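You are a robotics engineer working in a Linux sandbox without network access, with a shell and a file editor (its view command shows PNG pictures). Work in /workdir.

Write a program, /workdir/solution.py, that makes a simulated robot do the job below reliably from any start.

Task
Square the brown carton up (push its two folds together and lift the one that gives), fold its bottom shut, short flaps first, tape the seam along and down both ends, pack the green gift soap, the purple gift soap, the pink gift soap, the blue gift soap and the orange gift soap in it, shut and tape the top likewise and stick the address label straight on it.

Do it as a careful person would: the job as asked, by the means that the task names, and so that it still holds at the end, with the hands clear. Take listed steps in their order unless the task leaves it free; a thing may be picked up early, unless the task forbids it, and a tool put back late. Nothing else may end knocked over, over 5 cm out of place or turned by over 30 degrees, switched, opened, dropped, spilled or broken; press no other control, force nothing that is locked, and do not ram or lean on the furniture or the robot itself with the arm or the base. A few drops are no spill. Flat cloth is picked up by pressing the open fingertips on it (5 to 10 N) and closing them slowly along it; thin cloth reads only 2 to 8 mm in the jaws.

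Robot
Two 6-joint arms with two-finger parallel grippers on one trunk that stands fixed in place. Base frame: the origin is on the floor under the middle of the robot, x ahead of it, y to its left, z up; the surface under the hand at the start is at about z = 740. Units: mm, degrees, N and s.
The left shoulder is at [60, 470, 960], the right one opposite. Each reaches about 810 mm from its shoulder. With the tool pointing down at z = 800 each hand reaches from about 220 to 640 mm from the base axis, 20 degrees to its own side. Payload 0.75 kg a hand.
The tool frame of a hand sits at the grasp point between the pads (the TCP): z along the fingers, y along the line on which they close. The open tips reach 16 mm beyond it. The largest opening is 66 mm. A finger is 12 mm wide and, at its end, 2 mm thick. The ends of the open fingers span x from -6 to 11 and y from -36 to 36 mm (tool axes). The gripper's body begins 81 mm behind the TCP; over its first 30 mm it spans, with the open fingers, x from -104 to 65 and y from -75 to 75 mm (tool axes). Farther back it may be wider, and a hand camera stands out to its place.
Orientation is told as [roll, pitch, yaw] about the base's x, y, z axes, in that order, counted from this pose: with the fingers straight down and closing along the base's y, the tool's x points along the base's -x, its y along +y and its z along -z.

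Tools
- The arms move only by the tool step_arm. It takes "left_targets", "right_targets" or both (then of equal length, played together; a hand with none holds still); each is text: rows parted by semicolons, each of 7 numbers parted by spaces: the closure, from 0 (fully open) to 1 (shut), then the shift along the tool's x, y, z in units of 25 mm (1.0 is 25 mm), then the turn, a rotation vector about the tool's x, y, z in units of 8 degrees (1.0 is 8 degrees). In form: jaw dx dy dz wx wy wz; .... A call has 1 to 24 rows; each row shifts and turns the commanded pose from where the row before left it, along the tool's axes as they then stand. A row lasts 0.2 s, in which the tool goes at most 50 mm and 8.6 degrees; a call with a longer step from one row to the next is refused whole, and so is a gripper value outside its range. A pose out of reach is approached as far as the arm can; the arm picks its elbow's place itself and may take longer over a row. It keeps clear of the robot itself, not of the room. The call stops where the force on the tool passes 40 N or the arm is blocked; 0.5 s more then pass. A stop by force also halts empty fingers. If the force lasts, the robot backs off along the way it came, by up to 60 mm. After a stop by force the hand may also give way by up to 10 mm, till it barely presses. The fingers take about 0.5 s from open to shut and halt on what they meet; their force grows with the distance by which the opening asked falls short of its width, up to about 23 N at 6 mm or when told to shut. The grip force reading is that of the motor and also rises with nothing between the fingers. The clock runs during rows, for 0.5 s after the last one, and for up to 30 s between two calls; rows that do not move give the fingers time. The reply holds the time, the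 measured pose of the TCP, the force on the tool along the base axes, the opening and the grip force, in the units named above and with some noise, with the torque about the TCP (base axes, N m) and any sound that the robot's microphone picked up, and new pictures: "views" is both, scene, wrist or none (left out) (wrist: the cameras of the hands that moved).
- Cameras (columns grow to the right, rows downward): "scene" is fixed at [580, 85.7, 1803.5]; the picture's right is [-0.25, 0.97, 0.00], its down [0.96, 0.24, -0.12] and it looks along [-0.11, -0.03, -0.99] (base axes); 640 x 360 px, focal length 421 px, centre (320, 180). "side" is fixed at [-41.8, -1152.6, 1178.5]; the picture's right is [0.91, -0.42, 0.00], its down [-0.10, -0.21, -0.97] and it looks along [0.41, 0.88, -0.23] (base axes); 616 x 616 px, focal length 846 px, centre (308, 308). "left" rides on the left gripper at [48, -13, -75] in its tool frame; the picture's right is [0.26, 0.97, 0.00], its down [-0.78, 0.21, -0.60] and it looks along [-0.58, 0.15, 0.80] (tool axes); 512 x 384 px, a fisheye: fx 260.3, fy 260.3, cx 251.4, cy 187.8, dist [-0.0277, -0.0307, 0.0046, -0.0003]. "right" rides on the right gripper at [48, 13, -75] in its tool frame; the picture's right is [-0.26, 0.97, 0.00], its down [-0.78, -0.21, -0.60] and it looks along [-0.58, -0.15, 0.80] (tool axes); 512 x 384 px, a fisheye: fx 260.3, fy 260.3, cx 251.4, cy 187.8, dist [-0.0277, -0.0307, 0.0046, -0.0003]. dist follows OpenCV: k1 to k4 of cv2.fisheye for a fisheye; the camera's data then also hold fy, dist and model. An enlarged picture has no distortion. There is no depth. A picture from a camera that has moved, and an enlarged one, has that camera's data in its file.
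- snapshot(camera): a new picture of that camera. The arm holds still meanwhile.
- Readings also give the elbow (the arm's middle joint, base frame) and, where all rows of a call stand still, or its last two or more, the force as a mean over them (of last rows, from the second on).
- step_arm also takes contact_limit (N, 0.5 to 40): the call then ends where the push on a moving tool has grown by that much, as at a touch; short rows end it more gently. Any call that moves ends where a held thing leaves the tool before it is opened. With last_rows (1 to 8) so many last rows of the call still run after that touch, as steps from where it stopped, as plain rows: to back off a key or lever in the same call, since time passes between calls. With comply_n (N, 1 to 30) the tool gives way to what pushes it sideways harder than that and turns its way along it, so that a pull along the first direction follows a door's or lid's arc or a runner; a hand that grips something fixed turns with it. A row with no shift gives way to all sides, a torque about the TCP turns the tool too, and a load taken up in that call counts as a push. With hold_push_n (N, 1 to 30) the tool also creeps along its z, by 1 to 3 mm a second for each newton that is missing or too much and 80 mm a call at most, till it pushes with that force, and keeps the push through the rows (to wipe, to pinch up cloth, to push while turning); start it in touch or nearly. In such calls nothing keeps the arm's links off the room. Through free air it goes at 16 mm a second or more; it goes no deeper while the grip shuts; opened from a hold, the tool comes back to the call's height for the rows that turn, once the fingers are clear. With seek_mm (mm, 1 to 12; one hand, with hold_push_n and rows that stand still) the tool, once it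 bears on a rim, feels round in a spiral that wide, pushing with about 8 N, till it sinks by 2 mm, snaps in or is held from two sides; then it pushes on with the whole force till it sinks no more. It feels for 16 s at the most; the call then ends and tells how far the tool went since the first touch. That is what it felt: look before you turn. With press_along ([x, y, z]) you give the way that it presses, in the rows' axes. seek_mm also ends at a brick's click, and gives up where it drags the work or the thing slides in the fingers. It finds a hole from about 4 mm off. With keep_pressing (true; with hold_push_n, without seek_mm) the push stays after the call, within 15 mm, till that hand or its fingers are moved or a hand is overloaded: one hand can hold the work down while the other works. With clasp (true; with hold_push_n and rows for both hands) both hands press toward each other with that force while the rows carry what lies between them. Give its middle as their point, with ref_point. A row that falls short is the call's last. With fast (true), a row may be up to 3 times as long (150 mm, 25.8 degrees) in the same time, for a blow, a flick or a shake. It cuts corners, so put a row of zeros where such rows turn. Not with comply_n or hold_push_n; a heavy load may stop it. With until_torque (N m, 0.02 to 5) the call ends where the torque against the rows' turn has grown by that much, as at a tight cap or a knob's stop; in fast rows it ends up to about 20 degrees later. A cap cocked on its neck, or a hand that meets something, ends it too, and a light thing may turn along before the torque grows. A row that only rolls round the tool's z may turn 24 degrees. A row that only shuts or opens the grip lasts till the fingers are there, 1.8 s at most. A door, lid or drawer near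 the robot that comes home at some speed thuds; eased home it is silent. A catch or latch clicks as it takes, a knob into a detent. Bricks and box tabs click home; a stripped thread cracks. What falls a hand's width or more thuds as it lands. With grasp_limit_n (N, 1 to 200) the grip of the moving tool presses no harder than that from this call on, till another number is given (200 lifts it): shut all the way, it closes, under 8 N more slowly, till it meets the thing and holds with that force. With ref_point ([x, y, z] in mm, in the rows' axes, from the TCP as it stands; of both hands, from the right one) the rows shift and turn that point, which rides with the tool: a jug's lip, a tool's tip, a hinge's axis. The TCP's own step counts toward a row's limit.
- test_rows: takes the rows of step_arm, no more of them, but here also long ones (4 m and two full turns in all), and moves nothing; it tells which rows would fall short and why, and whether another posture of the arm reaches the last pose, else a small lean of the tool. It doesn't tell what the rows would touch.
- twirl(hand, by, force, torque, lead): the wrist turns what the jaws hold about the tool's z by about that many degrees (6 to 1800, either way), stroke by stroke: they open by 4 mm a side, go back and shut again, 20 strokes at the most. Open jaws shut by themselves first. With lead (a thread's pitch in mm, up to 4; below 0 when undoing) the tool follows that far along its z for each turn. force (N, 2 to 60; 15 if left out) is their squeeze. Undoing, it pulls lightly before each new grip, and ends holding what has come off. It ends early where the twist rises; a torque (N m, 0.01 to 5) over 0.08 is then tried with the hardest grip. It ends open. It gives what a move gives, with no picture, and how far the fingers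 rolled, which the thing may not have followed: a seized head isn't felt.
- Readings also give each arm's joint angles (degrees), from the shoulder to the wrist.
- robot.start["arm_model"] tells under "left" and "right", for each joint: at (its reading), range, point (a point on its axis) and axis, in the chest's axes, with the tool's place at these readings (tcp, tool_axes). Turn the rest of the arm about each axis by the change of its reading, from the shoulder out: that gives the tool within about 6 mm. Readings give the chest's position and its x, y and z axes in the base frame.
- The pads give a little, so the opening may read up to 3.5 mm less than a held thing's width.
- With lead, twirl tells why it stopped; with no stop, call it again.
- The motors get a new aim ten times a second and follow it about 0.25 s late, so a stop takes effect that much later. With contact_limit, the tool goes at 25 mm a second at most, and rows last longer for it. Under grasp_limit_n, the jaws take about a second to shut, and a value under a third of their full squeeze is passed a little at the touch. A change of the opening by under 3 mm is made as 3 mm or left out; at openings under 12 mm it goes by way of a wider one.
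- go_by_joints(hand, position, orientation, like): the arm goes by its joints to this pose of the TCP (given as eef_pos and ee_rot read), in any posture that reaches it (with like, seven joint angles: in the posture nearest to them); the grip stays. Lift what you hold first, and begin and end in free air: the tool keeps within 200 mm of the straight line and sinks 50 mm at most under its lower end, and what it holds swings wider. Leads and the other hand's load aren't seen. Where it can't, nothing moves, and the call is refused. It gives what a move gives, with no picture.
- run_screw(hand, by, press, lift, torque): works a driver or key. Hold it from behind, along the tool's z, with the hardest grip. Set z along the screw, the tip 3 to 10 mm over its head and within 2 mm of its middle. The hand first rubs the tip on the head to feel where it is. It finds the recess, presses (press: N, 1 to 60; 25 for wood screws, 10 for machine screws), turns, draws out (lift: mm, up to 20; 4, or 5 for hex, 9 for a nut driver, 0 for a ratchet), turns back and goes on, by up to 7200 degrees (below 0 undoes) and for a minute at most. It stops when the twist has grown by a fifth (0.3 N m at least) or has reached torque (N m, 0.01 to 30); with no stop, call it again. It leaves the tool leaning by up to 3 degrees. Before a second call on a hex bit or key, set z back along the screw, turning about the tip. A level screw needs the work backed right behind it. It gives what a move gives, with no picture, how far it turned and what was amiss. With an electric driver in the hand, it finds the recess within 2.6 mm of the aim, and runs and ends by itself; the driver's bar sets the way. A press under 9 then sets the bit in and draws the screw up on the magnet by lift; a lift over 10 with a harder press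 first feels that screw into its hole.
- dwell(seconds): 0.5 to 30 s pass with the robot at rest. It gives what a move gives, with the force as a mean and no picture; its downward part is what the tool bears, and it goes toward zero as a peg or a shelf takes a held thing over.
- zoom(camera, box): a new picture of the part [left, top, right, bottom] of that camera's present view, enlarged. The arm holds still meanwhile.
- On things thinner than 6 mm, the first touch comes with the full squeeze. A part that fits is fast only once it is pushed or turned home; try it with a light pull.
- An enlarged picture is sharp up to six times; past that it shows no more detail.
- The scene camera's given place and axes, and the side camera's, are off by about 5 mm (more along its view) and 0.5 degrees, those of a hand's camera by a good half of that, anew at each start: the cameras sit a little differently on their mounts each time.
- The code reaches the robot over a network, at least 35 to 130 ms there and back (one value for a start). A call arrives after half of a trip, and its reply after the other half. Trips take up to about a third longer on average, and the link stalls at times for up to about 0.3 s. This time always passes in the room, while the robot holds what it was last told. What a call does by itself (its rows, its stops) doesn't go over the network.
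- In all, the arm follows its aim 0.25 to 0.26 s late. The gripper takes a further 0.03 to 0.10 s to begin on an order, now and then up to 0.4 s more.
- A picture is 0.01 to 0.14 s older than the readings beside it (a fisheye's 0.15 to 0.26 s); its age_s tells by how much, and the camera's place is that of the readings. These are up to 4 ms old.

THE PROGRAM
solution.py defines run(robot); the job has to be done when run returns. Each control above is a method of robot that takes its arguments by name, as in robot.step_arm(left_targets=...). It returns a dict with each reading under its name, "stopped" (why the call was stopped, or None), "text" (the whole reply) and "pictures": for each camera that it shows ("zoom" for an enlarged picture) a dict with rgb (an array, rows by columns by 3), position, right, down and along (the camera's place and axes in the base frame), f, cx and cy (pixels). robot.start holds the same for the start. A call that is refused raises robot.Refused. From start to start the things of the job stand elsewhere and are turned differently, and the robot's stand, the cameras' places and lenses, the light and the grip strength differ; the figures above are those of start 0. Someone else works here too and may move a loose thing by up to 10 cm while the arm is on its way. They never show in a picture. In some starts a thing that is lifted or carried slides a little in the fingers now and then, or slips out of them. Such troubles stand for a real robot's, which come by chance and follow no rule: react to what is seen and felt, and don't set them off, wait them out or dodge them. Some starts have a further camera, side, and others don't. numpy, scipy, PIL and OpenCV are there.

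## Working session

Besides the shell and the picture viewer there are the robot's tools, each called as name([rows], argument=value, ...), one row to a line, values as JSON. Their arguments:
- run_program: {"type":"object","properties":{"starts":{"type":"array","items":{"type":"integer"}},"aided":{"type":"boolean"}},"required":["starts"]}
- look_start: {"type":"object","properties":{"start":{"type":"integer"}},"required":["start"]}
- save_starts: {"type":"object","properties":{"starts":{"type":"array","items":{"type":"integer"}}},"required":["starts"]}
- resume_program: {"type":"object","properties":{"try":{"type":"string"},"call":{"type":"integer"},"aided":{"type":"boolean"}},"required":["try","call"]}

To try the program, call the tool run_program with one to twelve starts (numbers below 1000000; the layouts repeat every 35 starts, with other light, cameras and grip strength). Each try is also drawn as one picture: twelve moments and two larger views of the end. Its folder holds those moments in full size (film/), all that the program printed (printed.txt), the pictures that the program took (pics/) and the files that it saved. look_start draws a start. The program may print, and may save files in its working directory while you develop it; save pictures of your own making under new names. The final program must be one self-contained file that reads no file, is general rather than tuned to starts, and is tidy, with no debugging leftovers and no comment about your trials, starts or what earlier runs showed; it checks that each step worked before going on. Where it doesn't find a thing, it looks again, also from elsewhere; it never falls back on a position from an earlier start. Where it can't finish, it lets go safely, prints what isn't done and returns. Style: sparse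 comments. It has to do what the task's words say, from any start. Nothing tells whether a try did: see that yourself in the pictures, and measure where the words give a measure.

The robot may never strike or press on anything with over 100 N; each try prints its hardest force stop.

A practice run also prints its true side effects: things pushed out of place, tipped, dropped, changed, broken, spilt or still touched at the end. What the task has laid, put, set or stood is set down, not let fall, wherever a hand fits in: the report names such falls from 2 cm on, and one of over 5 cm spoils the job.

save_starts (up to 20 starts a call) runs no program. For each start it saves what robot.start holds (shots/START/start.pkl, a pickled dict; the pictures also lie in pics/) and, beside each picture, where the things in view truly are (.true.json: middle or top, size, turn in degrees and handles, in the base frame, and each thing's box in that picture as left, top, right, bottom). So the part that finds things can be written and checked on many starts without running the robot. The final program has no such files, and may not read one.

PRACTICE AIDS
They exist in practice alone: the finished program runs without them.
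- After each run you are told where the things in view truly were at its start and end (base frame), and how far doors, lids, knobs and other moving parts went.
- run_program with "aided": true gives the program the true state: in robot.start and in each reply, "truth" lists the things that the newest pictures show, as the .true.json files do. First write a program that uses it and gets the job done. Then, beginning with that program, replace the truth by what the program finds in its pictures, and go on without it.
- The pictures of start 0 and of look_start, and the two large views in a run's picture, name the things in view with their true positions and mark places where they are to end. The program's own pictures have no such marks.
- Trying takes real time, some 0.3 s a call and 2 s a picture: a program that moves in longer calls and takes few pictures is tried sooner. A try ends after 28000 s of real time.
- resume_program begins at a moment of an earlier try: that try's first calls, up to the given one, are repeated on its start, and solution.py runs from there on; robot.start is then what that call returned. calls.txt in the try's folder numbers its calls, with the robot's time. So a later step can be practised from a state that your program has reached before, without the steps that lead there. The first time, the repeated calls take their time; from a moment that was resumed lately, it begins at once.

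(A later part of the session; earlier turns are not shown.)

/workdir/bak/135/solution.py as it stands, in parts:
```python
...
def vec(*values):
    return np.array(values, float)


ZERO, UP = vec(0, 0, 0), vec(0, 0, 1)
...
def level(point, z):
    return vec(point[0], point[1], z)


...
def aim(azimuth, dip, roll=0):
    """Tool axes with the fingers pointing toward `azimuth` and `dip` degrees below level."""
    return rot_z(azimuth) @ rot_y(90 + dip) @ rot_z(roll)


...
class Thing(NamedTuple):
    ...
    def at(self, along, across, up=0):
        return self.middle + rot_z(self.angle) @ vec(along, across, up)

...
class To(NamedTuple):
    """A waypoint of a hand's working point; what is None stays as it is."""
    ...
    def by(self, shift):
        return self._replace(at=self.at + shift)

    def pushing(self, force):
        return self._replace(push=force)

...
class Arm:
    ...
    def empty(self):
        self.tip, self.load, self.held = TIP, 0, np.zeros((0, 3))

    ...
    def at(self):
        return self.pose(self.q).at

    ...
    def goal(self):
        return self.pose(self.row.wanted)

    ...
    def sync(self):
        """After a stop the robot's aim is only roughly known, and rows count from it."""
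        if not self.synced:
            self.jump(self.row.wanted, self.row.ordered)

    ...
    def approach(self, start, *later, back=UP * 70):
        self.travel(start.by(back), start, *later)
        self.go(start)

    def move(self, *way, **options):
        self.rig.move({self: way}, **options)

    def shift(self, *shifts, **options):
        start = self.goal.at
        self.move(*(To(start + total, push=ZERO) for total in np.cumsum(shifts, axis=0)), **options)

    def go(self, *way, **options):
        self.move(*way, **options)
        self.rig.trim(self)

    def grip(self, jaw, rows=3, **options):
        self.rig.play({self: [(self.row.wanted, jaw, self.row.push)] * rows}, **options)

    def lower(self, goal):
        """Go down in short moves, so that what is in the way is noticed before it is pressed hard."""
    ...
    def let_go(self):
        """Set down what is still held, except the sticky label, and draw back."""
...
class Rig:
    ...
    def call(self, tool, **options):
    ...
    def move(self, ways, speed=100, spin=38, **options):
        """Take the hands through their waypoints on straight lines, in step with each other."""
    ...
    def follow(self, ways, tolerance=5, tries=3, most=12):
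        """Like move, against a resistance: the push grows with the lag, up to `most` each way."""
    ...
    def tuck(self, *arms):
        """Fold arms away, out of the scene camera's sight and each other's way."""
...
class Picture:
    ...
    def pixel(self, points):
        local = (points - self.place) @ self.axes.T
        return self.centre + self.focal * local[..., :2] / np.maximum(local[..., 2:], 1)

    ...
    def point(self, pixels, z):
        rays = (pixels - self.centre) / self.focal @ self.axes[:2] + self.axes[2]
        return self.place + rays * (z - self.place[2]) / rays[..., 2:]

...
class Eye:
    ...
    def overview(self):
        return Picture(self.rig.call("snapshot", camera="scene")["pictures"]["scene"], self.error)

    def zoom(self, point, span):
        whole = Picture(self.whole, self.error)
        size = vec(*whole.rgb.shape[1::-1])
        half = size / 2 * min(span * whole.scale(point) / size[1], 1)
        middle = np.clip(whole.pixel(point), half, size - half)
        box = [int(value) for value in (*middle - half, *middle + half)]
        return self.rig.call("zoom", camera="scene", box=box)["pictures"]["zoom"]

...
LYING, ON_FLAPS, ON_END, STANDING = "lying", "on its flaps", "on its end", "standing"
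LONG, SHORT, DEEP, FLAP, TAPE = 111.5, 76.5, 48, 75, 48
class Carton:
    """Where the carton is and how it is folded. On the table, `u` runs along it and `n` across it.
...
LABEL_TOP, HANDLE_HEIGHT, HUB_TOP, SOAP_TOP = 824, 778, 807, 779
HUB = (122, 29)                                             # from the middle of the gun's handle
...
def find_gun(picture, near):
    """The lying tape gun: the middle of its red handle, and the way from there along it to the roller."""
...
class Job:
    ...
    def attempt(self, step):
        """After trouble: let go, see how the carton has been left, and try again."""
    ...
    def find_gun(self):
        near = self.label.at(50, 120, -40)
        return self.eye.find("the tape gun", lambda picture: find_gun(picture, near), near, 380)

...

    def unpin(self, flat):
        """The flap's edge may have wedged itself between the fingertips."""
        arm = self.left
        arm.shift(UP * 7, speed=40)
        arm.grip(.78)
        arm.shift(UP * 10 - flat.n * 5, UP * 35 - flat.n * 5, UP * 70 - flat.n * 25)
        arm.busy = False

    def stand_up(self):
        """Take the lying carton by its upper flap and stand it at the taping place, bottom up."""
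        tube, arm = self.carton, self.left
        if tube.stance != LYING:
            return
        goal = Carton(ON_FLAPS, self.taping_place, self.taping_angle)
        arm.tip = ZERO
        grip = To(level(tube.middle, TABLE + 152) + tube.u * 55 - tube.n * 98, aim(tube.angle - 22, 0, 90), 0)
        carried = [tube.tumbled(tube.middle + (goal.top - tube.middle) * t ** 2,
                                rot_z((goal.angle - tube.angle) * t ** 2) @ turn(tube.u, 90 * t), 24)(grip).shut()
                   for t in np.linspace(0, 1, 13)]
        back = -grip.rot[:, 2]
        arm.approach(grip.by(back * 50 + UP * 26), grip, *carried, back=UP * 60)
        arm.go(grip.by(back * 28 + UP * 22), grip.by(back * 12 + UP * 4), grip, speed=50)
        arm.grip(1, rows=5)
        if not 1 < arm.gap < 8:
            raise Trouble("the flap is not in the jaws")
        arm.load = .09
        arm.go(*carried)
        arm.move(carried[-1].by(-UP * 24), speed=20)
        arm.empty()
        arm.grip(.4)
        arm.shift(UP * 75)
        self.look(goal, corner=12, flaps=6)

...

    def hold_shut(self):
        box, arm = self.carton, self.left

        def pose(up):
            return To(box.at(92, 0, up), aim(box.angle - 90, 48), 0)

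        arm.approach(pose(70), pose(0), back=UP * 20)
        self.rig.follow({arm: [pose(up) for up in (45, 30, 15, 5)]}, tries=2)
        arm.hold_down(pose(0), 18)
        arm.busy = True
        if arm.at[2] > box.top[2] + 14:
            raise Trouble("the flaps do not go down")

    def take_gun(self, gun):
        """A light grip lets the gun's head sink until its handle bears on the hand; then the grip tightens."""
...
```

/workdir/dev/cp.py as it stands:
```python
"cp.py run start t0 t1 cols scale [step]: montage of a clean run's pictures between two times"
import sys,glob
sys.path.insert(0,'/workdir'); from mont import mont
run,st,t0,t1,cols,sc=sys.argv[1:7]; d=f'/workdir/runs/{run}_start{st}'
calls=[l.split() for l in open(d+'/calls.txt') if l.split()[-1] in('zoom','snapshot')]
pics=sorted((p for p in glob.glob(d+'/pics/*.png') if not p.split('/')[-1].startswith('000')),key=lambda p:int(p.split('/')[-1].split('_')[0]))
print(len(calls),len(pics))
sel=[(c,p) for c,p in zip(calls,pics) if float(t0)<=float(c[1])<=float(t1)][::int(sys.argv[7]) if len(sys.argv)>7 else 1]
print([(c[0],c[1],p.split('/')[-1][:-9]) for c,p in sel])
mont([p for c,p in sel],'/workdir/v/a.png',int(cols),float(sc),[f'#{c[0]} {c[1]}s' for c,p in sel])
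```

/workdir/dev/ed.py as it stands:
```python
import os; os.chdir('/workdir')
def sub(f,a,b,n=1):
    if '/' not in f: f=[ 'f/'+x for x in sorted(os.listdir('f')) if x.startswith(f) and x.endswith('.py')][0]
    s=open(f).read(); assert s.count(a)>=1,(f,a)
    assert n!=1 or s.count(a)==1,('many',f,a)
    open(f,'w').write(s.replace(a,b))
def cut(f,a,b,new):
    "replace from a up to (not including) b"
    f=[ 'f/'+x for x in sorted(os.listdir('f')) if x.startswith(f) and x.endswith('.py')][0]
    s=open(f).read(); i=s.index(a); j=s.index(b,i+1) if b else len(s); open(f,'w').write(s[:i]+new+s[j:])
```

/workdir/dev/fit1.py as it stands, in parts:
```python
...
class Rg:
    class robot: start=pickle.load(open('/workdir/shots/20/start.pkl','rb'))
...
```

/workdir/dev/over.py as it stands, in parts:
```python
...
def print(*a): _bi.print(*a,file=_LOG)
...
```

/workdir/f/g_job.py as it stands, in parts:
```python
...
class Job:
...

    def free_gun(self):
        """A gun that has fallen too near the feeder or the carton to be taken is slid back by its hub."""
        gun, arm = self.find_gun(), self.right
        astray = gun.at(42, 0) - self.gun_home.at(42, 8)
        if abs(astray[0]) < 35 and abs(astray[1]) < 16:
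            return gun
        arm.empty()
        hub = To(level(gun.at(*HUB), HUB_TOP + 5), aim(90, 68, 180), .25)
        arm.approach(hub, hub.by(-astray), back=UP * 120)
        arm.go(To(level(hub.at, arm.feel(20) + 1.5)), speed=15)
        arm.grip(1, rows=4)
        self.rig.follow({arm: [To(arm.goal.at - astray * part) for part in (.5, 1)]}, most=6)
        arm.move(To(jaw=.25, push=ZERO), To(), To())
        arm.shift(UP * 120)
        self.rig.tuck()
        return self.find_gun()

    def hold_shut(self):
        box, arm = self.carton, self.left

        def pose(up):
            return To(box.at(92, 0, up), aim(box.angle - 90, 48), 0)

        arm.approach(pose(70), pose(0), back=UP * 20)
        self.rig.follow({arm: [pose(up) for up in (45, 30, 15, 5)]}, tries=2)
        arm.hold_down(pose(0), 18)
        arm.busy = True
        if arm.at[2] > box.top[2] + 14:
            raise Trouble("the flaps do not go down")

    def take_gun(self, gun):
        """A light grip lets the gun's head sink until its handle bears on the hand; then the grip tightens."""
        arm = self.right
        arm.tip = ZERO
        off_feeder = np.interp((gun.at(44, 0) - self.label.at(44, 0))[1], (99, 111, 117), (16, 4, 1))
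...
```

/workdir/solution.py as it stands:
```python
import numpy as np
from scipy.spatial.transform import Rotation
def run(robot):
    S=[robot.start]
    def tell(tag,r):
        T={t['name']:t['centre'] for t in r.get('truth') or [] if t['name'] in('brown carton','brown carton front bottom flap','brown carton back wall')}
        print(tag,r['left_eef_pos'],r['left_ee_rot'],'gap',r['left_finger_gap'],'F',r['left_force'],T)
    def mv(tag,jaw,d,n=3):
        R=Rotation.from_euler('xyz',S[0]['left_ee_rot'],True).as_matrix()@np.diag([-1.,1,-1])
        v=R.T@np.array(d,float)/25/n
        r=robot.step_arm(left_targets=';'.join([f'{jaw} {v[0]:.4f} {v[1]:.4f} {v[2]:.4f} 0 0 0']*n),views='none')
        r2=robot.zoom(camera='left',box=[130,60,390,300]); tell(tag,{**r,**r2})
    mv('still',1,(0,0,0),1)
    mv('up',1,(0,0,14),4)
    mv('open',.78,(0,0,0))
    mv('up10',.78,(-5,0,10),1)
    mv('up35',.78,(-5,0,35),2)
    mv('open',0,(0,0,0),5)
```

View /workdir/v/a.png

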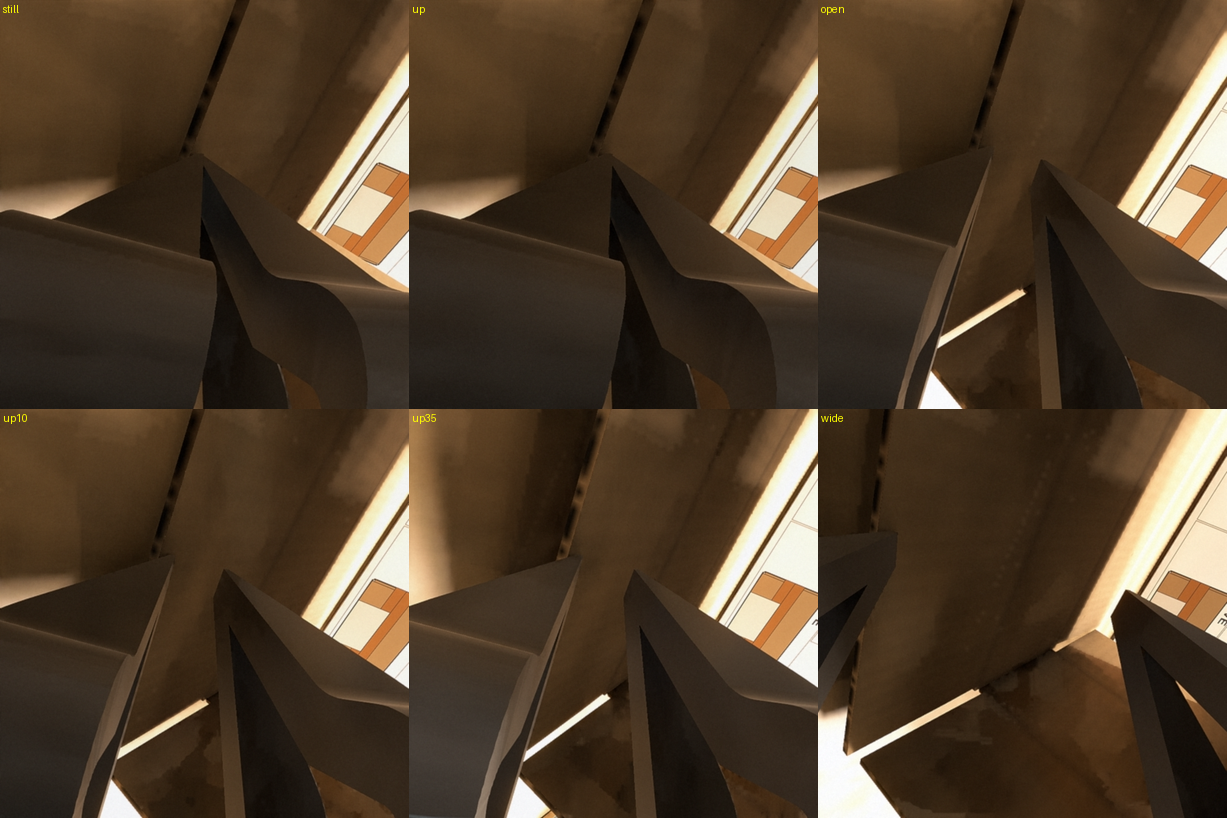

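```bash
cd /workdir/dev && python3 - <<'E'
from ed import *
cut('g','    def unpin(self, flat):','    def stand_up','''    def unpin(self, flat):
        """The flap's edge may have wedged itself in the fingertips, so the other hand holds the carton down."""
        arm, other = self.left, self.right
        top = To(flat.at(-22, -10, 2 * SHORT + 3), jaw=1)
        other.go(top.by(UP * 30))
        other.move(top.pushing(-8 * UP), speed=30)
        arm.shift(UP * 7, speed=40)
        arm.grip(.78)
        arm.shift(UP * 10 - flat.n * 5, UP * 35 - flat.n * 5, UP * 70 - flat.n * 25)
        other.shift(UP * 50, speed=50)
        arm.busy = False

''')
E
cd /workdir && cat > dev/p198.py <<'E'

def run(robot):
    job=Job(robot); call=job.rig.call
    def told(tool,**k):
        r=call(tool,**k)
        z=robot.zoom(camera='scene',box=[150,40,470,280])
        T={t['name'][13:]:t['centre'] for t in z.get('truth') or [] if t['name'] in('brown carton back top flap','brown carton front bottom flap','brown carton back wall')}
        print([a[0] for a in k if 'targets' in a],'L',job.left.at.round(),job.left.force,'R',job.right.at.round(),job.right.force,T); return r
    job.rig.call=told
    job.left.row=job.left.row._replace(jaw=1); job.left.busy=True
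    job.left.sync(); job.right.sync()
    job.unpin(Carton(LYING,(467,118),0,2))
E
cat f/*.py dev/p198.py > solution.py
```

```text
(no output)
```

resume_program(try="153_start198", call=125, aided=true)

```text
start 198: the program crashed; ended at 206 s after 0 calls; force stops 0; side effects: parcel front bottom is still touched; picture: runs/155_start198/film.png
truly, at the start (base frame, mm): brown carton middle [462.0, 94.0, 742.0], turned -92.0 degrees; green gift soap middle [341.0, 414.0, 764.0], turned -78.0 degrees; brown carton inside top [422.0, 95.0, 818.0], turned -92.0 degrees; purple gift soap middle [358.0, 305.0, 764.0], turned -85.0 degrees; pink gift soap middle [425.0, 427.0, 764.0], turned -83.0 degrees; blue gift soap middle [442.0, 318.0, 764.0], turned -76.0 degrees; orange gift soap middle [518.0, 385.0, 764.0], turned -79.0 degrees; address label middle [364.0, -382.0, 824.0], turned -91.0 degrees; brown carton back bottom flap middle [372.0, -53.0, 751.0], turned to 0.0 degrees (shut 90.0, open 0.0); brown carton front bottom flap middle [378.0, 97.0, 742.0], turned to 0.0 degrees (shut 90.0, open 0.0); brown carton back wall middle [456.0, -56.0, 751.0], turned to 178.0 degrees (shut 90.0, open 0.0); brown carton left bottom flap middle [383.0, 132.0, 748.0], turned to 0.0 degrees (shut 90.0, open 0.0); soap board middle [434.0, 372.0, 744.0], turned -81.0 degrees; brown carton left wall middle [463.0, 129.0, 748.0], turned to 2.0 degrees (shut 90.0, open 0.0); brown carton back top flap middle [540.0, -59.0, 751.0], turned to 0.0 degrees (shut 90.0, open 0.0); brown carton front top flap middle [545.0, 91.0, 742.0], turned to 0.0 degrees (shut 90.0, open 0.0)
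truly, at the end (base frame, mm): brown carton middle [467.0, 118.0, 742.0], turned -91.0 degrees; green gift soap middle [341.0, 414.0, 764.0], turned -78.0 degrees; brown carton inside top [428.0, 118.0, 818.0], turned -91.0 degrees; purple gift soap middle [358.0, 305.0, 764.0], turned -85.0 degrees; pink gift soap middle [425.0, 427.0, 764.0], turned -83.0 degrees; blue gift soap middle [442.0, 318.0, 764.0], turned -76.0 degrees; orange gift soap middle [518.0, 385.0, 764.0], turned -79.0 degrees; address label middle [364.0, -382.0, 824.0], turned -91.0 degrees; brown carton front bottom flap middle [383.0, 119.0, 742.0], turned to -0.0 degrees (shut 90.0, open 0.0); brown carton right bottom flap middle [386.0, 12.0, 818.0], turned to 1.5 degrees (shut 90.0, open 0.0); brown carton back bottom flap middle [383.0, 126.0, 896.0], turned to -0.5 degrees (shut 90.0, open 0.0); brown carton left bottom flap middle [388.0, 233.0, 819.0], turned to 1.3 degrees (shut 90.0, open 0.0); brown carton right wall middle [466.0, 10.0, 819.0], turned to 92.6 degrees (shut 90.0, open 0.0); brown carton back wall middle [467.0, 125.0, 895.0], turned to 87.4 degrees (shut 90.0, open 0.0); brown carton left wall middle [468.0, 233.0, 819.0], turned to 92.6 degrees (shut 90.0, open 0.0); brown carton front top flap middle [551.0, 117.0, 743.0], turned to 1.3 degrees (shut 90.0, open 0.0)
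truly, parts that move: brown carton back bottom flap turns from 90 (shut) to 0 (open) degrees: 0 at the start, -0.5 to 0 on the way, -0.5 at the end; brown carton front bottom flap turns from 90 (shut) to 0 (open) degrees: 0 at the start, 0 to 0 on the way, -0 at the end; brown carton back wall turns from 90 (shut) to 0 (open) degrees: 178 at the start, 87.4 to 178 on the way, 87.4 at the end; brown carton left bottom flap turns from 90 (shut) to 0 (open) degrees: 0 at the start, 0 to 1.3 on the way, 1.3 at the end; brown carton left wall turns from 90 (shut) to 0 (open) degrees: 2 at the start, 2 to 92.6 on the way, 92.6 at the end; brown carton back top flap turns from 90 (shut) to 0 (open) degrees: 0 at the start, 0 to 0 on the way, 0 at the end; brown carton front top flap turns from 90 (shut) to 0 (open) degrees: 0 at the start, 0 to 1.3 on the way, 1.3 at the end; brown carton right bottom flap turns from 90 (shut) to 0 (open) degrees: 1.5 at the start, 1.5 to 1.5 on the way, 1.5 at the end
Traceback (most recent call last):
  File "solution.py", line 2006, in run
    job=Job(robot); call=job.rig.call
  File "solution.py", line 1204, in __init__
    self.eye = Eye(self.rig)
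               ~~~^^^^^^^^^^
  File "solution.py", line 612, in __init__
    self.whole = rig.robot.start["pictures"]["scene"]
                 ~~~~~~~~~~~~~~~~~~~~~~~~~~~^^^^^^^^^
KeyError: 'scene'
```

```bash
cd /workdir && sed -i 's/^    job=Job(robot); call/    robot.start=robot.snapshot(camera="scene")|{k:v for k,v in robot.start.items() if k!="pictures"}\n    job=Job(robot); call/' dev/p198.py && cat f/*.py dev/p198.py > solution.py
```

```text
(no output)
```

resume_program(try="153_start198", call=125, aided=true)

```text
start 198: the program ran to its end; ended at 218 s after 17 calls; force stops 0; side effects: none; picture: runs/156_start198/film.png
truly, at the start (base frame, mm): brown carton middle [462.0, 94.0, 742.0], turned -92.0 degrees; green gift soap middle [341.0, 414.0, 764.0], turned -78.0 degrees; brown carton inside top [422.0, 95.0, 818.0], turned -92.0 degrees; purple gift soap middle [358.0, 305.0, 764.0], turned -85.0 degrees; pink gift soap middle [425.0, 427.0, 764.0], turned -83.0 degrees; blue gift soap middle [442.0, 318.0, 764.0], turned -76.0 degrees; orange gift soap middle [518.0, 385.0, 764.0], turned -79.0 degrees; address label middle [364.0, -382.0, 824.0], turned -91.0 degrees; brown carton back bottom flap middle [372.0, -53.0, 751.0], turned to 0.0 degrees (shut 90.0, open 0.0); brown carton front bottom flap middle [378.0, 97.0, 742.0], turned to 0.0 degrees (shut 90.0, open 0.0); brown carton back wall middle [456.0, -56.0, 751.0], turned to 178.0 degrees (shut 90.0, open 0.0); brown carton left bottom flap middle [383.0, 132.0, 748.0], turned to 0.0 degrees (shut 90.0, open 0.0); soap board middle [434.0, 372.0, 744.0], turned -81.0 degrees; brown carton left wall middle [463.0, 129.0, 748.0], turned to 2.0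 degrees (shut 90.0, open 0.0); brown carton back top flap middle [540.0, -59.0, 751.0], turned to 0.0 degrees (shut 90.0, open 0.0); brown carton front top flap middle [545.0, 91.0, 742.0], turned to 0.0 degrees (shut 90.0, open 0.0)
truly, at the end (base frame, mm): brown carton middle [449.0, 121.0, 742.0], turned -91.0 degrees; green gift soap middle [341.0, 414.0, 764.0], turned -78.0 degrees; brown carton inside top [409.0, 122.0, 818.0], turned -91.0 degrees; purple gift soap middle [358.0, 305.0, 764.0], turned -85.0 degrees; pink gift soap middle [425.0, 427.0, 764.0], turned -83.0 degrees; blue gift soap middle [442.0, 318.0, 764.0], turned -76.0 degrees; orange gift soap middle [518.0, 385.0, 764.0], turned -79.0 degrees; address label middle [364.0, -382.0, 824.0], turned -91.0 degrees; brown carton back bottom flap middle [365.0, 129.0, 896.0], turned to -0.4 degrees (shut 90.0, open 0.0); brown carton back wall middle [449.0, 127.0, 895.0], turned to 87.8 degrees (shut 90.0, open 0.0); brown carton back top flap middle [533.0, 125.0, 895.0], turned to 0.0 degrees (shut 90.0, open 0.0); brown carton right bottom flap middle [366.0, 15.0, 818.0], turned to 1.3 degrees (shut 90.0, open 0.0); brown carton front bottom flap middle [365.0, 123.0, 743.0], turned to 1.6 degrees (shut 90.0, open 0.0); brown carton right wall middle [446.0, 12.0, 819.0], turned to 92.2 degrees (shut 90.0, open 0.0); brown carton left bottom flap middle [371.0, 237.0, 819.0], turned to 1.3 degrees (shut 90.0, open 0.0); brown carton right top flap middle [526.0, 11.0, 819.0], turned to -0.2 degrees (shut 90.0, open 0.0)
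truly, parts that move: brown carton back bottom flap turns from 90 (shut) to 0 (open) degrees: 0 at the start, -0.5 to 0 on the way, -0.4 at the end; brown carton front bottom flap turns from 90 (shut) to 0 (open) degrees: 0 at the start, 0 to 4.6 on the way, 1.6 at the end; brown carton back wall turns from 90 (shut) to 0 (open) degrees: 178 at the start, 86.1 to 178 on the way, 87.8 at the end; brown carton left bottom flap turns from 90 (shut) to 0 (open) degrees: 0 at the start, 0 to 1.3 on the way, 1.3 at the end; brown carton left wall turns from 90 (shut) to 0 (open) degrees: 2 at the start, 2 to 92.6 on the way, 92.6 at the end; brown carton back top flap turns from 90 (shut) to 0 (open) degrees: 0 at the start, 0 to 0 on the way, 0 at the end; brown carton front top flap turns from 90 (shut) to 0 (open) degrees: 0 at the start, 0 to 1.3 on the way, 1.3 at the end; brown carton right bottom flap turns from 90 (shut) to 0 (open) degrees: 1.5 at the start, 1.3 to 1.5 on the way, 1.3 at the end
[] L [361.  93. 751.] [-0.9, 0.7, 5.6] R [374. -18. 966.] [1.6, 3.1, -5.9] {'front bottom flap': [383.0, 119.0, 742.0], 'back wall': [467.0, 125.0, 895.0]}
[] L [361.  93. 751.] [-0.7, 0.1, 6.4] R [374. -18. 962.] [0.7, 1.3, 3.2] {'front bottom flap': [383.0, 119.0, 742.0], 'back wall': [467.0, 125.0, 895.0]}
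['r'] L [361.  93. 751.] [-0.6, -1.0, 7.2] R [457.  96. 926.] [-9.7, -11.9, 0.6] {'front bottom flap': [383.0, 119.0, 742.0], 'back wall': [467.0, 125.0, 895.0], 'back top flap': [551.0, 124.0, 895.0]}
['r'] L [361.  93. 751.] [0.4, 0.0, 6.6] R [455.  96. 895.] [3.1, 3.6, 10.3] {'back wall': [467.0, 127.0, 895.0], 'front bottom flap': [383.0, 119.0, 742.0], 'back top flap': [551.0, 127.0, 895.0]}
['l'] L [361.  94. 757.] [5.6, -11.9, -12.0] R [455.  96. 895.] [-5.2, -6.1, 8.7] {'back wall': [467.0, 128.0, 895.0], 'front bottom flap': [383.0, 120.0, 745.0], 'back top flap': [551.0, 127.0, 895.0]}
['l'] L [364.  95. 759.] [6.1, -10.7, -9.7] R [453.  97. 894.] [-6.1, -6.6, 6.8] {'front bottom flap': [381.0, 120.0, 743.0], 'back wall': [465.0, 129.0, 895.0], 'back top flap': [548.0, 127.0, 895.0]}
['l'] L [328.  93. 875.] [1.7, -6.5, -6.5] R [454.  96. 894.] [0.8, 0.0, 8.1] {'back wall': [449.0, 130.0, 895.0], 'back top flap': [533.0, 128.0, 895.0], 'front bottom flap': [365.0, 123.0, 743.0]}
['r'] L [328.  93. 875.] [1.8, -6.7, -7.9] R [456.  96. 945.] [0.7, 1.8, -6.9] {'back wall': [449.0, 127.0, 895.0], 'back top flap': [533.0, 125.0, 895.0], 'front bottom flap': [365.0, 123.0, 743.0]}
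```

View /workdir/runs/153_start193/film.png

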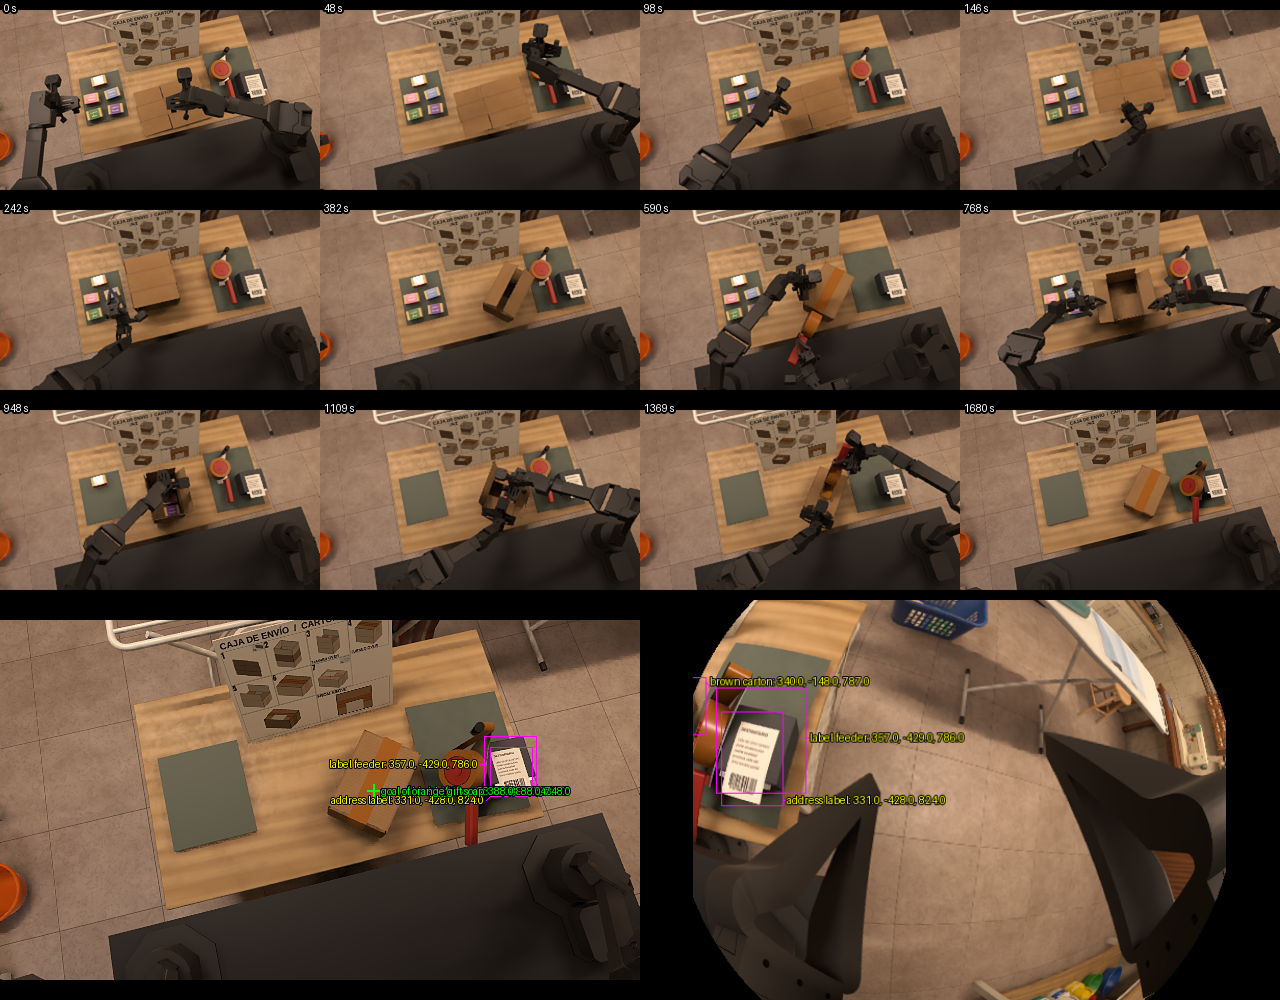

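```bash
cd /workdir && python3 dev/cp.py 153 193 1395 1690 4 .48; awk '$1>=1035' runs/153_start193/calls.txt | awk '{printf "%s:%s%s ",$1,$2,substr($4,1,1)}'
```

```text
111 111
[('949', '1402.8', '1010'), ('954', '1407.3', '1015'), ('965', '1417.6', '1026'), ('973', '1426.4', '1034'), ('984', '1436.8', '1045'), ('992', '1445.5', '1054'), ('1003', '1455.8', '1065'), ('1024', '1503.2', '1086'), ('1025', '1505.2', '1087'), ('1042', '1529.9', '1105'), ('1067', '1565.9', '1130'), ('1068', '1584.9', '1131'), ('1069', '1585.0', '1132'), ('1083', '1607.5', '1147'), ('1084', '1626.0', '1148'), ('1085', '1626.1', '1149'), ('1097', '1643.3', '1161'), ('1098', '1662.6', '1162'), ('1099', '1662.7', '1163')]
1035:1520.4s 1036:1521.5s 1037:1522.7s 1038:1523.7s 1039:1527.5s 1040:1528.8s 1041:1529.8s 1042:1529.9z 1043:1531.2s 1044:1532.1s 1045:1533.1s 1046:1534.1s 1047:1535.0s 1048:1536.0s 1049:1537.0s 1050:1538.0s 1051:1539.0s 1052:1539.8s 1053:1540.7s 1054:1543.8s 1055:1546.8s 1056:1547.8s 1057:1549.4s 1058:1551.3s 1059:1552.5s 1060:1554.2s 1061:1555.4s 1062:1557.2s 1063:1558.0g 1064:1558.8g 1065:1564.2s 1066:1565.8s 1067:1565.9z 1068:1584.9z 1069:1585.0z 1070:1590.8s 1071:1592.8s 1072:1594.6s 1073:1595.6s 1074:1596.5s 1075:1597.3s 1076:1598.1s 1077:1599.3s 1078:1600.5s 1079:1601.6s 1080:1603.6s 1081:1604.4g 1082:1607.4s 1083:1607.5z 1084:1626.0z 1085:1626.1z 1086:1629.4s 1087:1631.4s 1088:1632.3s 1089:1633.3s 1090:1634.1s 1091:1635.1s 1092:1636.3s 1093:1637.5s 1094:1639.5s 1095:1640.2g 1096:1643.2s 1097:1643.3z 1098:1662.6z 1099:1662.7z 1100:1666.0s 1101:1667.8s 1102:1668.7s 1103:1669.7s 1104:1670.5s 1105:1671.3s 1106:1672.3s 1107:1673.5s 1108:1674.7s 1109:1676.4s 1110:1677.2g 1111:1680.2s 
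```

View /workdir/v/a.png

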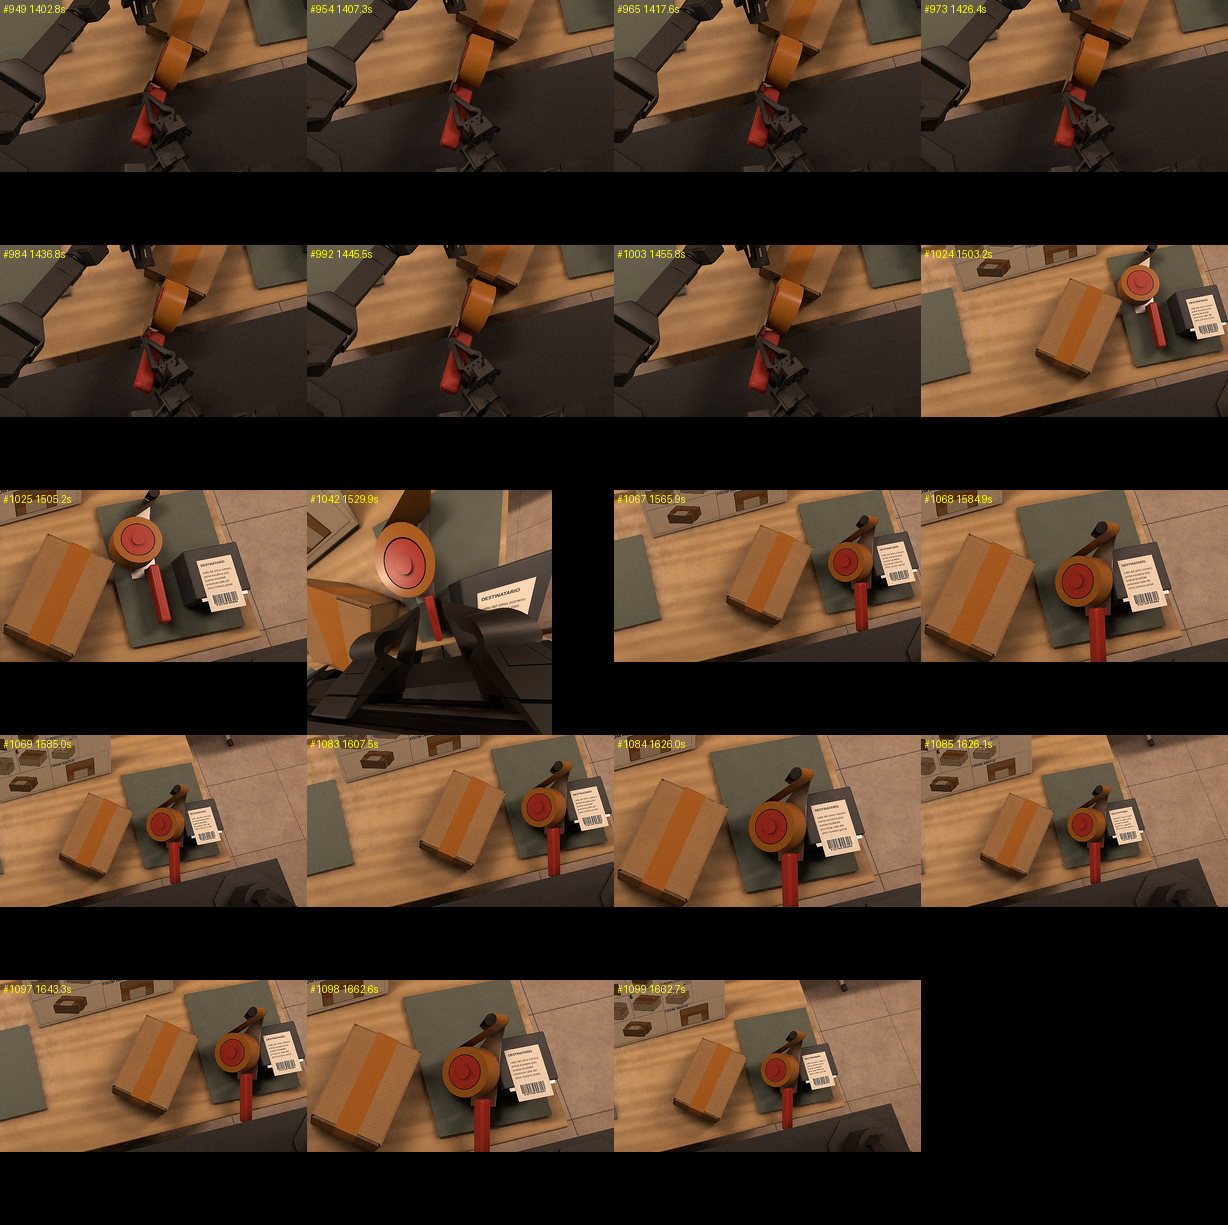

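```bash
cd /workdir && cat dev/adopt.py; cat mk3.sh; python3 -c "
import cv2; im=cv2.imread('runs/153_start193/pics/1131_zoom.png'); cv2.imwrite('v/a.png',cv2.resize(im[:,150:560],None,fx=2,fy=2,interpolation=cv2.INTER_CUBIC))"; cat runs/153_start193/pics/1131_zoom.json | tr -d '\n ' | cut -c1-300
```

```text
ADOPT=144
def adopt(robot,stance,place,angle,flaps,first,last,before=None):
    _sys.path.insert(0,'/workdir/dev'); from lay import layout
    Dev.robot=robot; Dev.troubles=0; Dev.tb=Dev.t=robot.start['time_s']; i=Dev.start%35; L=layout(i)
    print(robot.start['text'][:1400])
    r=robot.snapshot(camera='scene'); robot.start['pictures']=dict(r['pictures'])
    try: robot.start['pictures'].update(robot.snapshot(camera='side')['pictures'])
    except Exception: pass
    job=Dev.job=Job(robot); job.rig.robot_pictures=robot.start['pictures']
    box=job.carton=job.rig.carton=Carton(stance,place,angle,90,flaps)
    peek(job,box.top,420); job.eye.zoom(box.top,420); job.rig.call('snapshot',camera='left'); job.rig.call('snapshot',camera='right'); say(hinges())
    for a in job.rig.arms: a.rest(float(np.clip(1-a.gap/66,0,1)))
    for a in job.rig.arms: a.let_go()
    E,c,an=_pk.load(open('/workdir/dev/bounds.pkl','rb'))[i]; job.rig.card=Thing(vec(*c),an)
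    globals()['find_bounds']=lambda *a:(E,Thing(vec(*c),an))
    job.find_soaps=lambda:{k:Thing(vec(*c,779),y) for k,(c,y) in L['soaps'].items()}
    job.look=lambda *a,**k:None
    def offline():
        import glob
        P=sorted(glob.glob(f'/workdir/runs/{ADOPT}_start{Dev.start}/pics/0*_zoom.png'))[:10]
        for k,p in enumerate(P):
            arm=job.rig.arms[k//5]; q=vec(*Eye.SHOWN[k%5]); data=dict(_js.load(open(p[:-3]+'json')),rgb=cv2.imread(p)[...,::-1].copy())
            px=find_fingertips(Picture(data,job.eye.error),*arm.forward(q)[:2])
            if px is not None: job.eye.sights.append((arm,q,data,px)); job.eye.refit()
        say('zero',job.left.zero,job.right.zero,len(job.eye.sights))
    job.eye.survey=offline
    job.find_gun=lambda:Thing(job.label.at(-3,109,-46),job.label.angle)
    job.survey(); del job.look,job.find_gun,job.find_soaps,job.eye.survey
    say('home',job.gun_home,job.taping_place,job.taping_angle)
    job.look(*job.possible_states(),corner=12,flaps=28)
    _P(open(f'ck{first}.pkl','wb')).dump((Dev.n,Dev.off,job))
    robot.start.update({k:v for k,v in Dev.r.items() if k!='pictures'})
    drive(robot,(_os.getcwd().split('/')[-1].split('_')[0],first),last,True)
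#!/bin/bash
# mk3.sh 'args of drive'
cd /workdir; cat f/*.py dev/over.py dev/log.py $2 > solution.py; printf "\ndef run(robot): drive(robot,$1)\n" >> solution.py; python3 -m py_compile solution.py
{"position":[158.3,114.6,1830.8],"right":[-0.2405,-0.9707,0.0],"down":[-0.9466,0.2345,-0.2214],"along":[0.2149,-0.0532,-0.9752],"f":1034.7,"cx":-11.4,"cy":265.7,"age_s":0.061}
```

View /workdir/v/a.png

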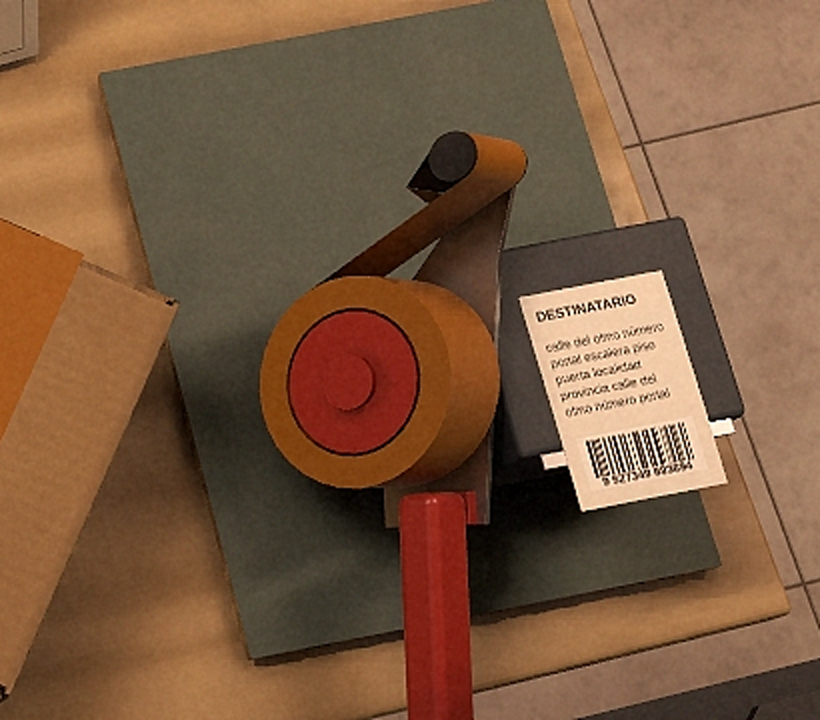

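```bash
cd /workdir/dev && python3 - <<'E'
from ed import *
cut('g','    def free_gun(self):','    def hold_shut','''    def free_gun(self):
        """A gun that has fallen too near the feeder or the carton to be taken is slid back to its place."""
        gun = self.find_gun()
        for _ in range(3):
            astray = gun.at(42, 0) - self.gun_home.at(42, 8)
            if abs(astray[0]) < 35 and abs(astray[1]) < 16:
                break
            self.slide_gun(gun, -astray)
            gun = self.find_gun()
        return gun

    def slide_gun(self, gun, shift):
        """By its hub; by its handle if it lies propped up on the feeder."""
        arm, view = self.right, self.eye.overview()
        arm.empty()
        hub = To(level(gun.at(*HUB), HUB_TOP), aim(90, 68, 180), .25)
        arm.approach(hub.by(UP * 65), hub.by(shift), back=UP * 60)
        height = arm.feel(80, 2.5)
        if height < HUB_TOP + 10:
            arm.go(To(level(hub.at, height + 1.5)), speed=15)
            arm.grip(1, rows=4)
        else:
            arm.shift(UP * 100)
            handle = To(view.point(view.pixel(gun.at(35, 0)), LABEL_TOP + 8) - UP * 14, aim(gun.angle, 80, 180), .1)
            shift = self.gun_home.at(35, 15, 15) - handle.at
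            arm.approach(handle.by(UP * 50), handle.by(shift))
            arm.lower(handle)
            arm.grip(1, rows=8, grasp_limit_n=8)
        self.rig.follow({arm: [To(arm.goal.at + shift * part) for part in (.5, 1)]}, most=6)
        arm.move(To(jaw=.25, push=ZERO), To(), To(), grasp_limit_n=200)
        arm.shift(UP * 120)
        self.rig.tuck()

''')
E
cd /workdir && cat > dev/pdrop.py <<'E'

def run(robot):
    import os
    n=int(os.getcwd().split('start')[-1]) if 'start' in os.getcwd() else 0
    job=Job(robot); job.attempt(job.survey); arm=job.right
    job.carton=job.rig.carton=None
    fg=job.find_gun
    def find():
        g=fg(); print('gun',(g.at(42,0)-job.gun_home.at(42,0))[:2].round(),round(g.angle-job.gun_home.angle)); return g
    job.find_gun=find
    fl=arm.feel
    def feel(*a):
        h=fl(*a); print('felt',round(h)); return h
    arm.feel=feel
    globals()['Gun']=lambda *a:None
    def take(): job.rig.tuck(); job.take_gun(job.free_gun()); print('taken')
    try:
        for k in range(3):
            job.attempt(take)
            if k==2: break
            arm.shift(vec(0,9*(k==0),(-25,10)[(k+n)%2]))
            with suppress(Trouble): arm.grip(.6)
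            arm.load=0; arm.let_go(); print('dropped')
    except Trouble as t: print('FAIL',t)
E
cat f/*.py dev/pdrop.py > solution.py; python3 -m py_compile solution.py
```

```text
(no output)
```

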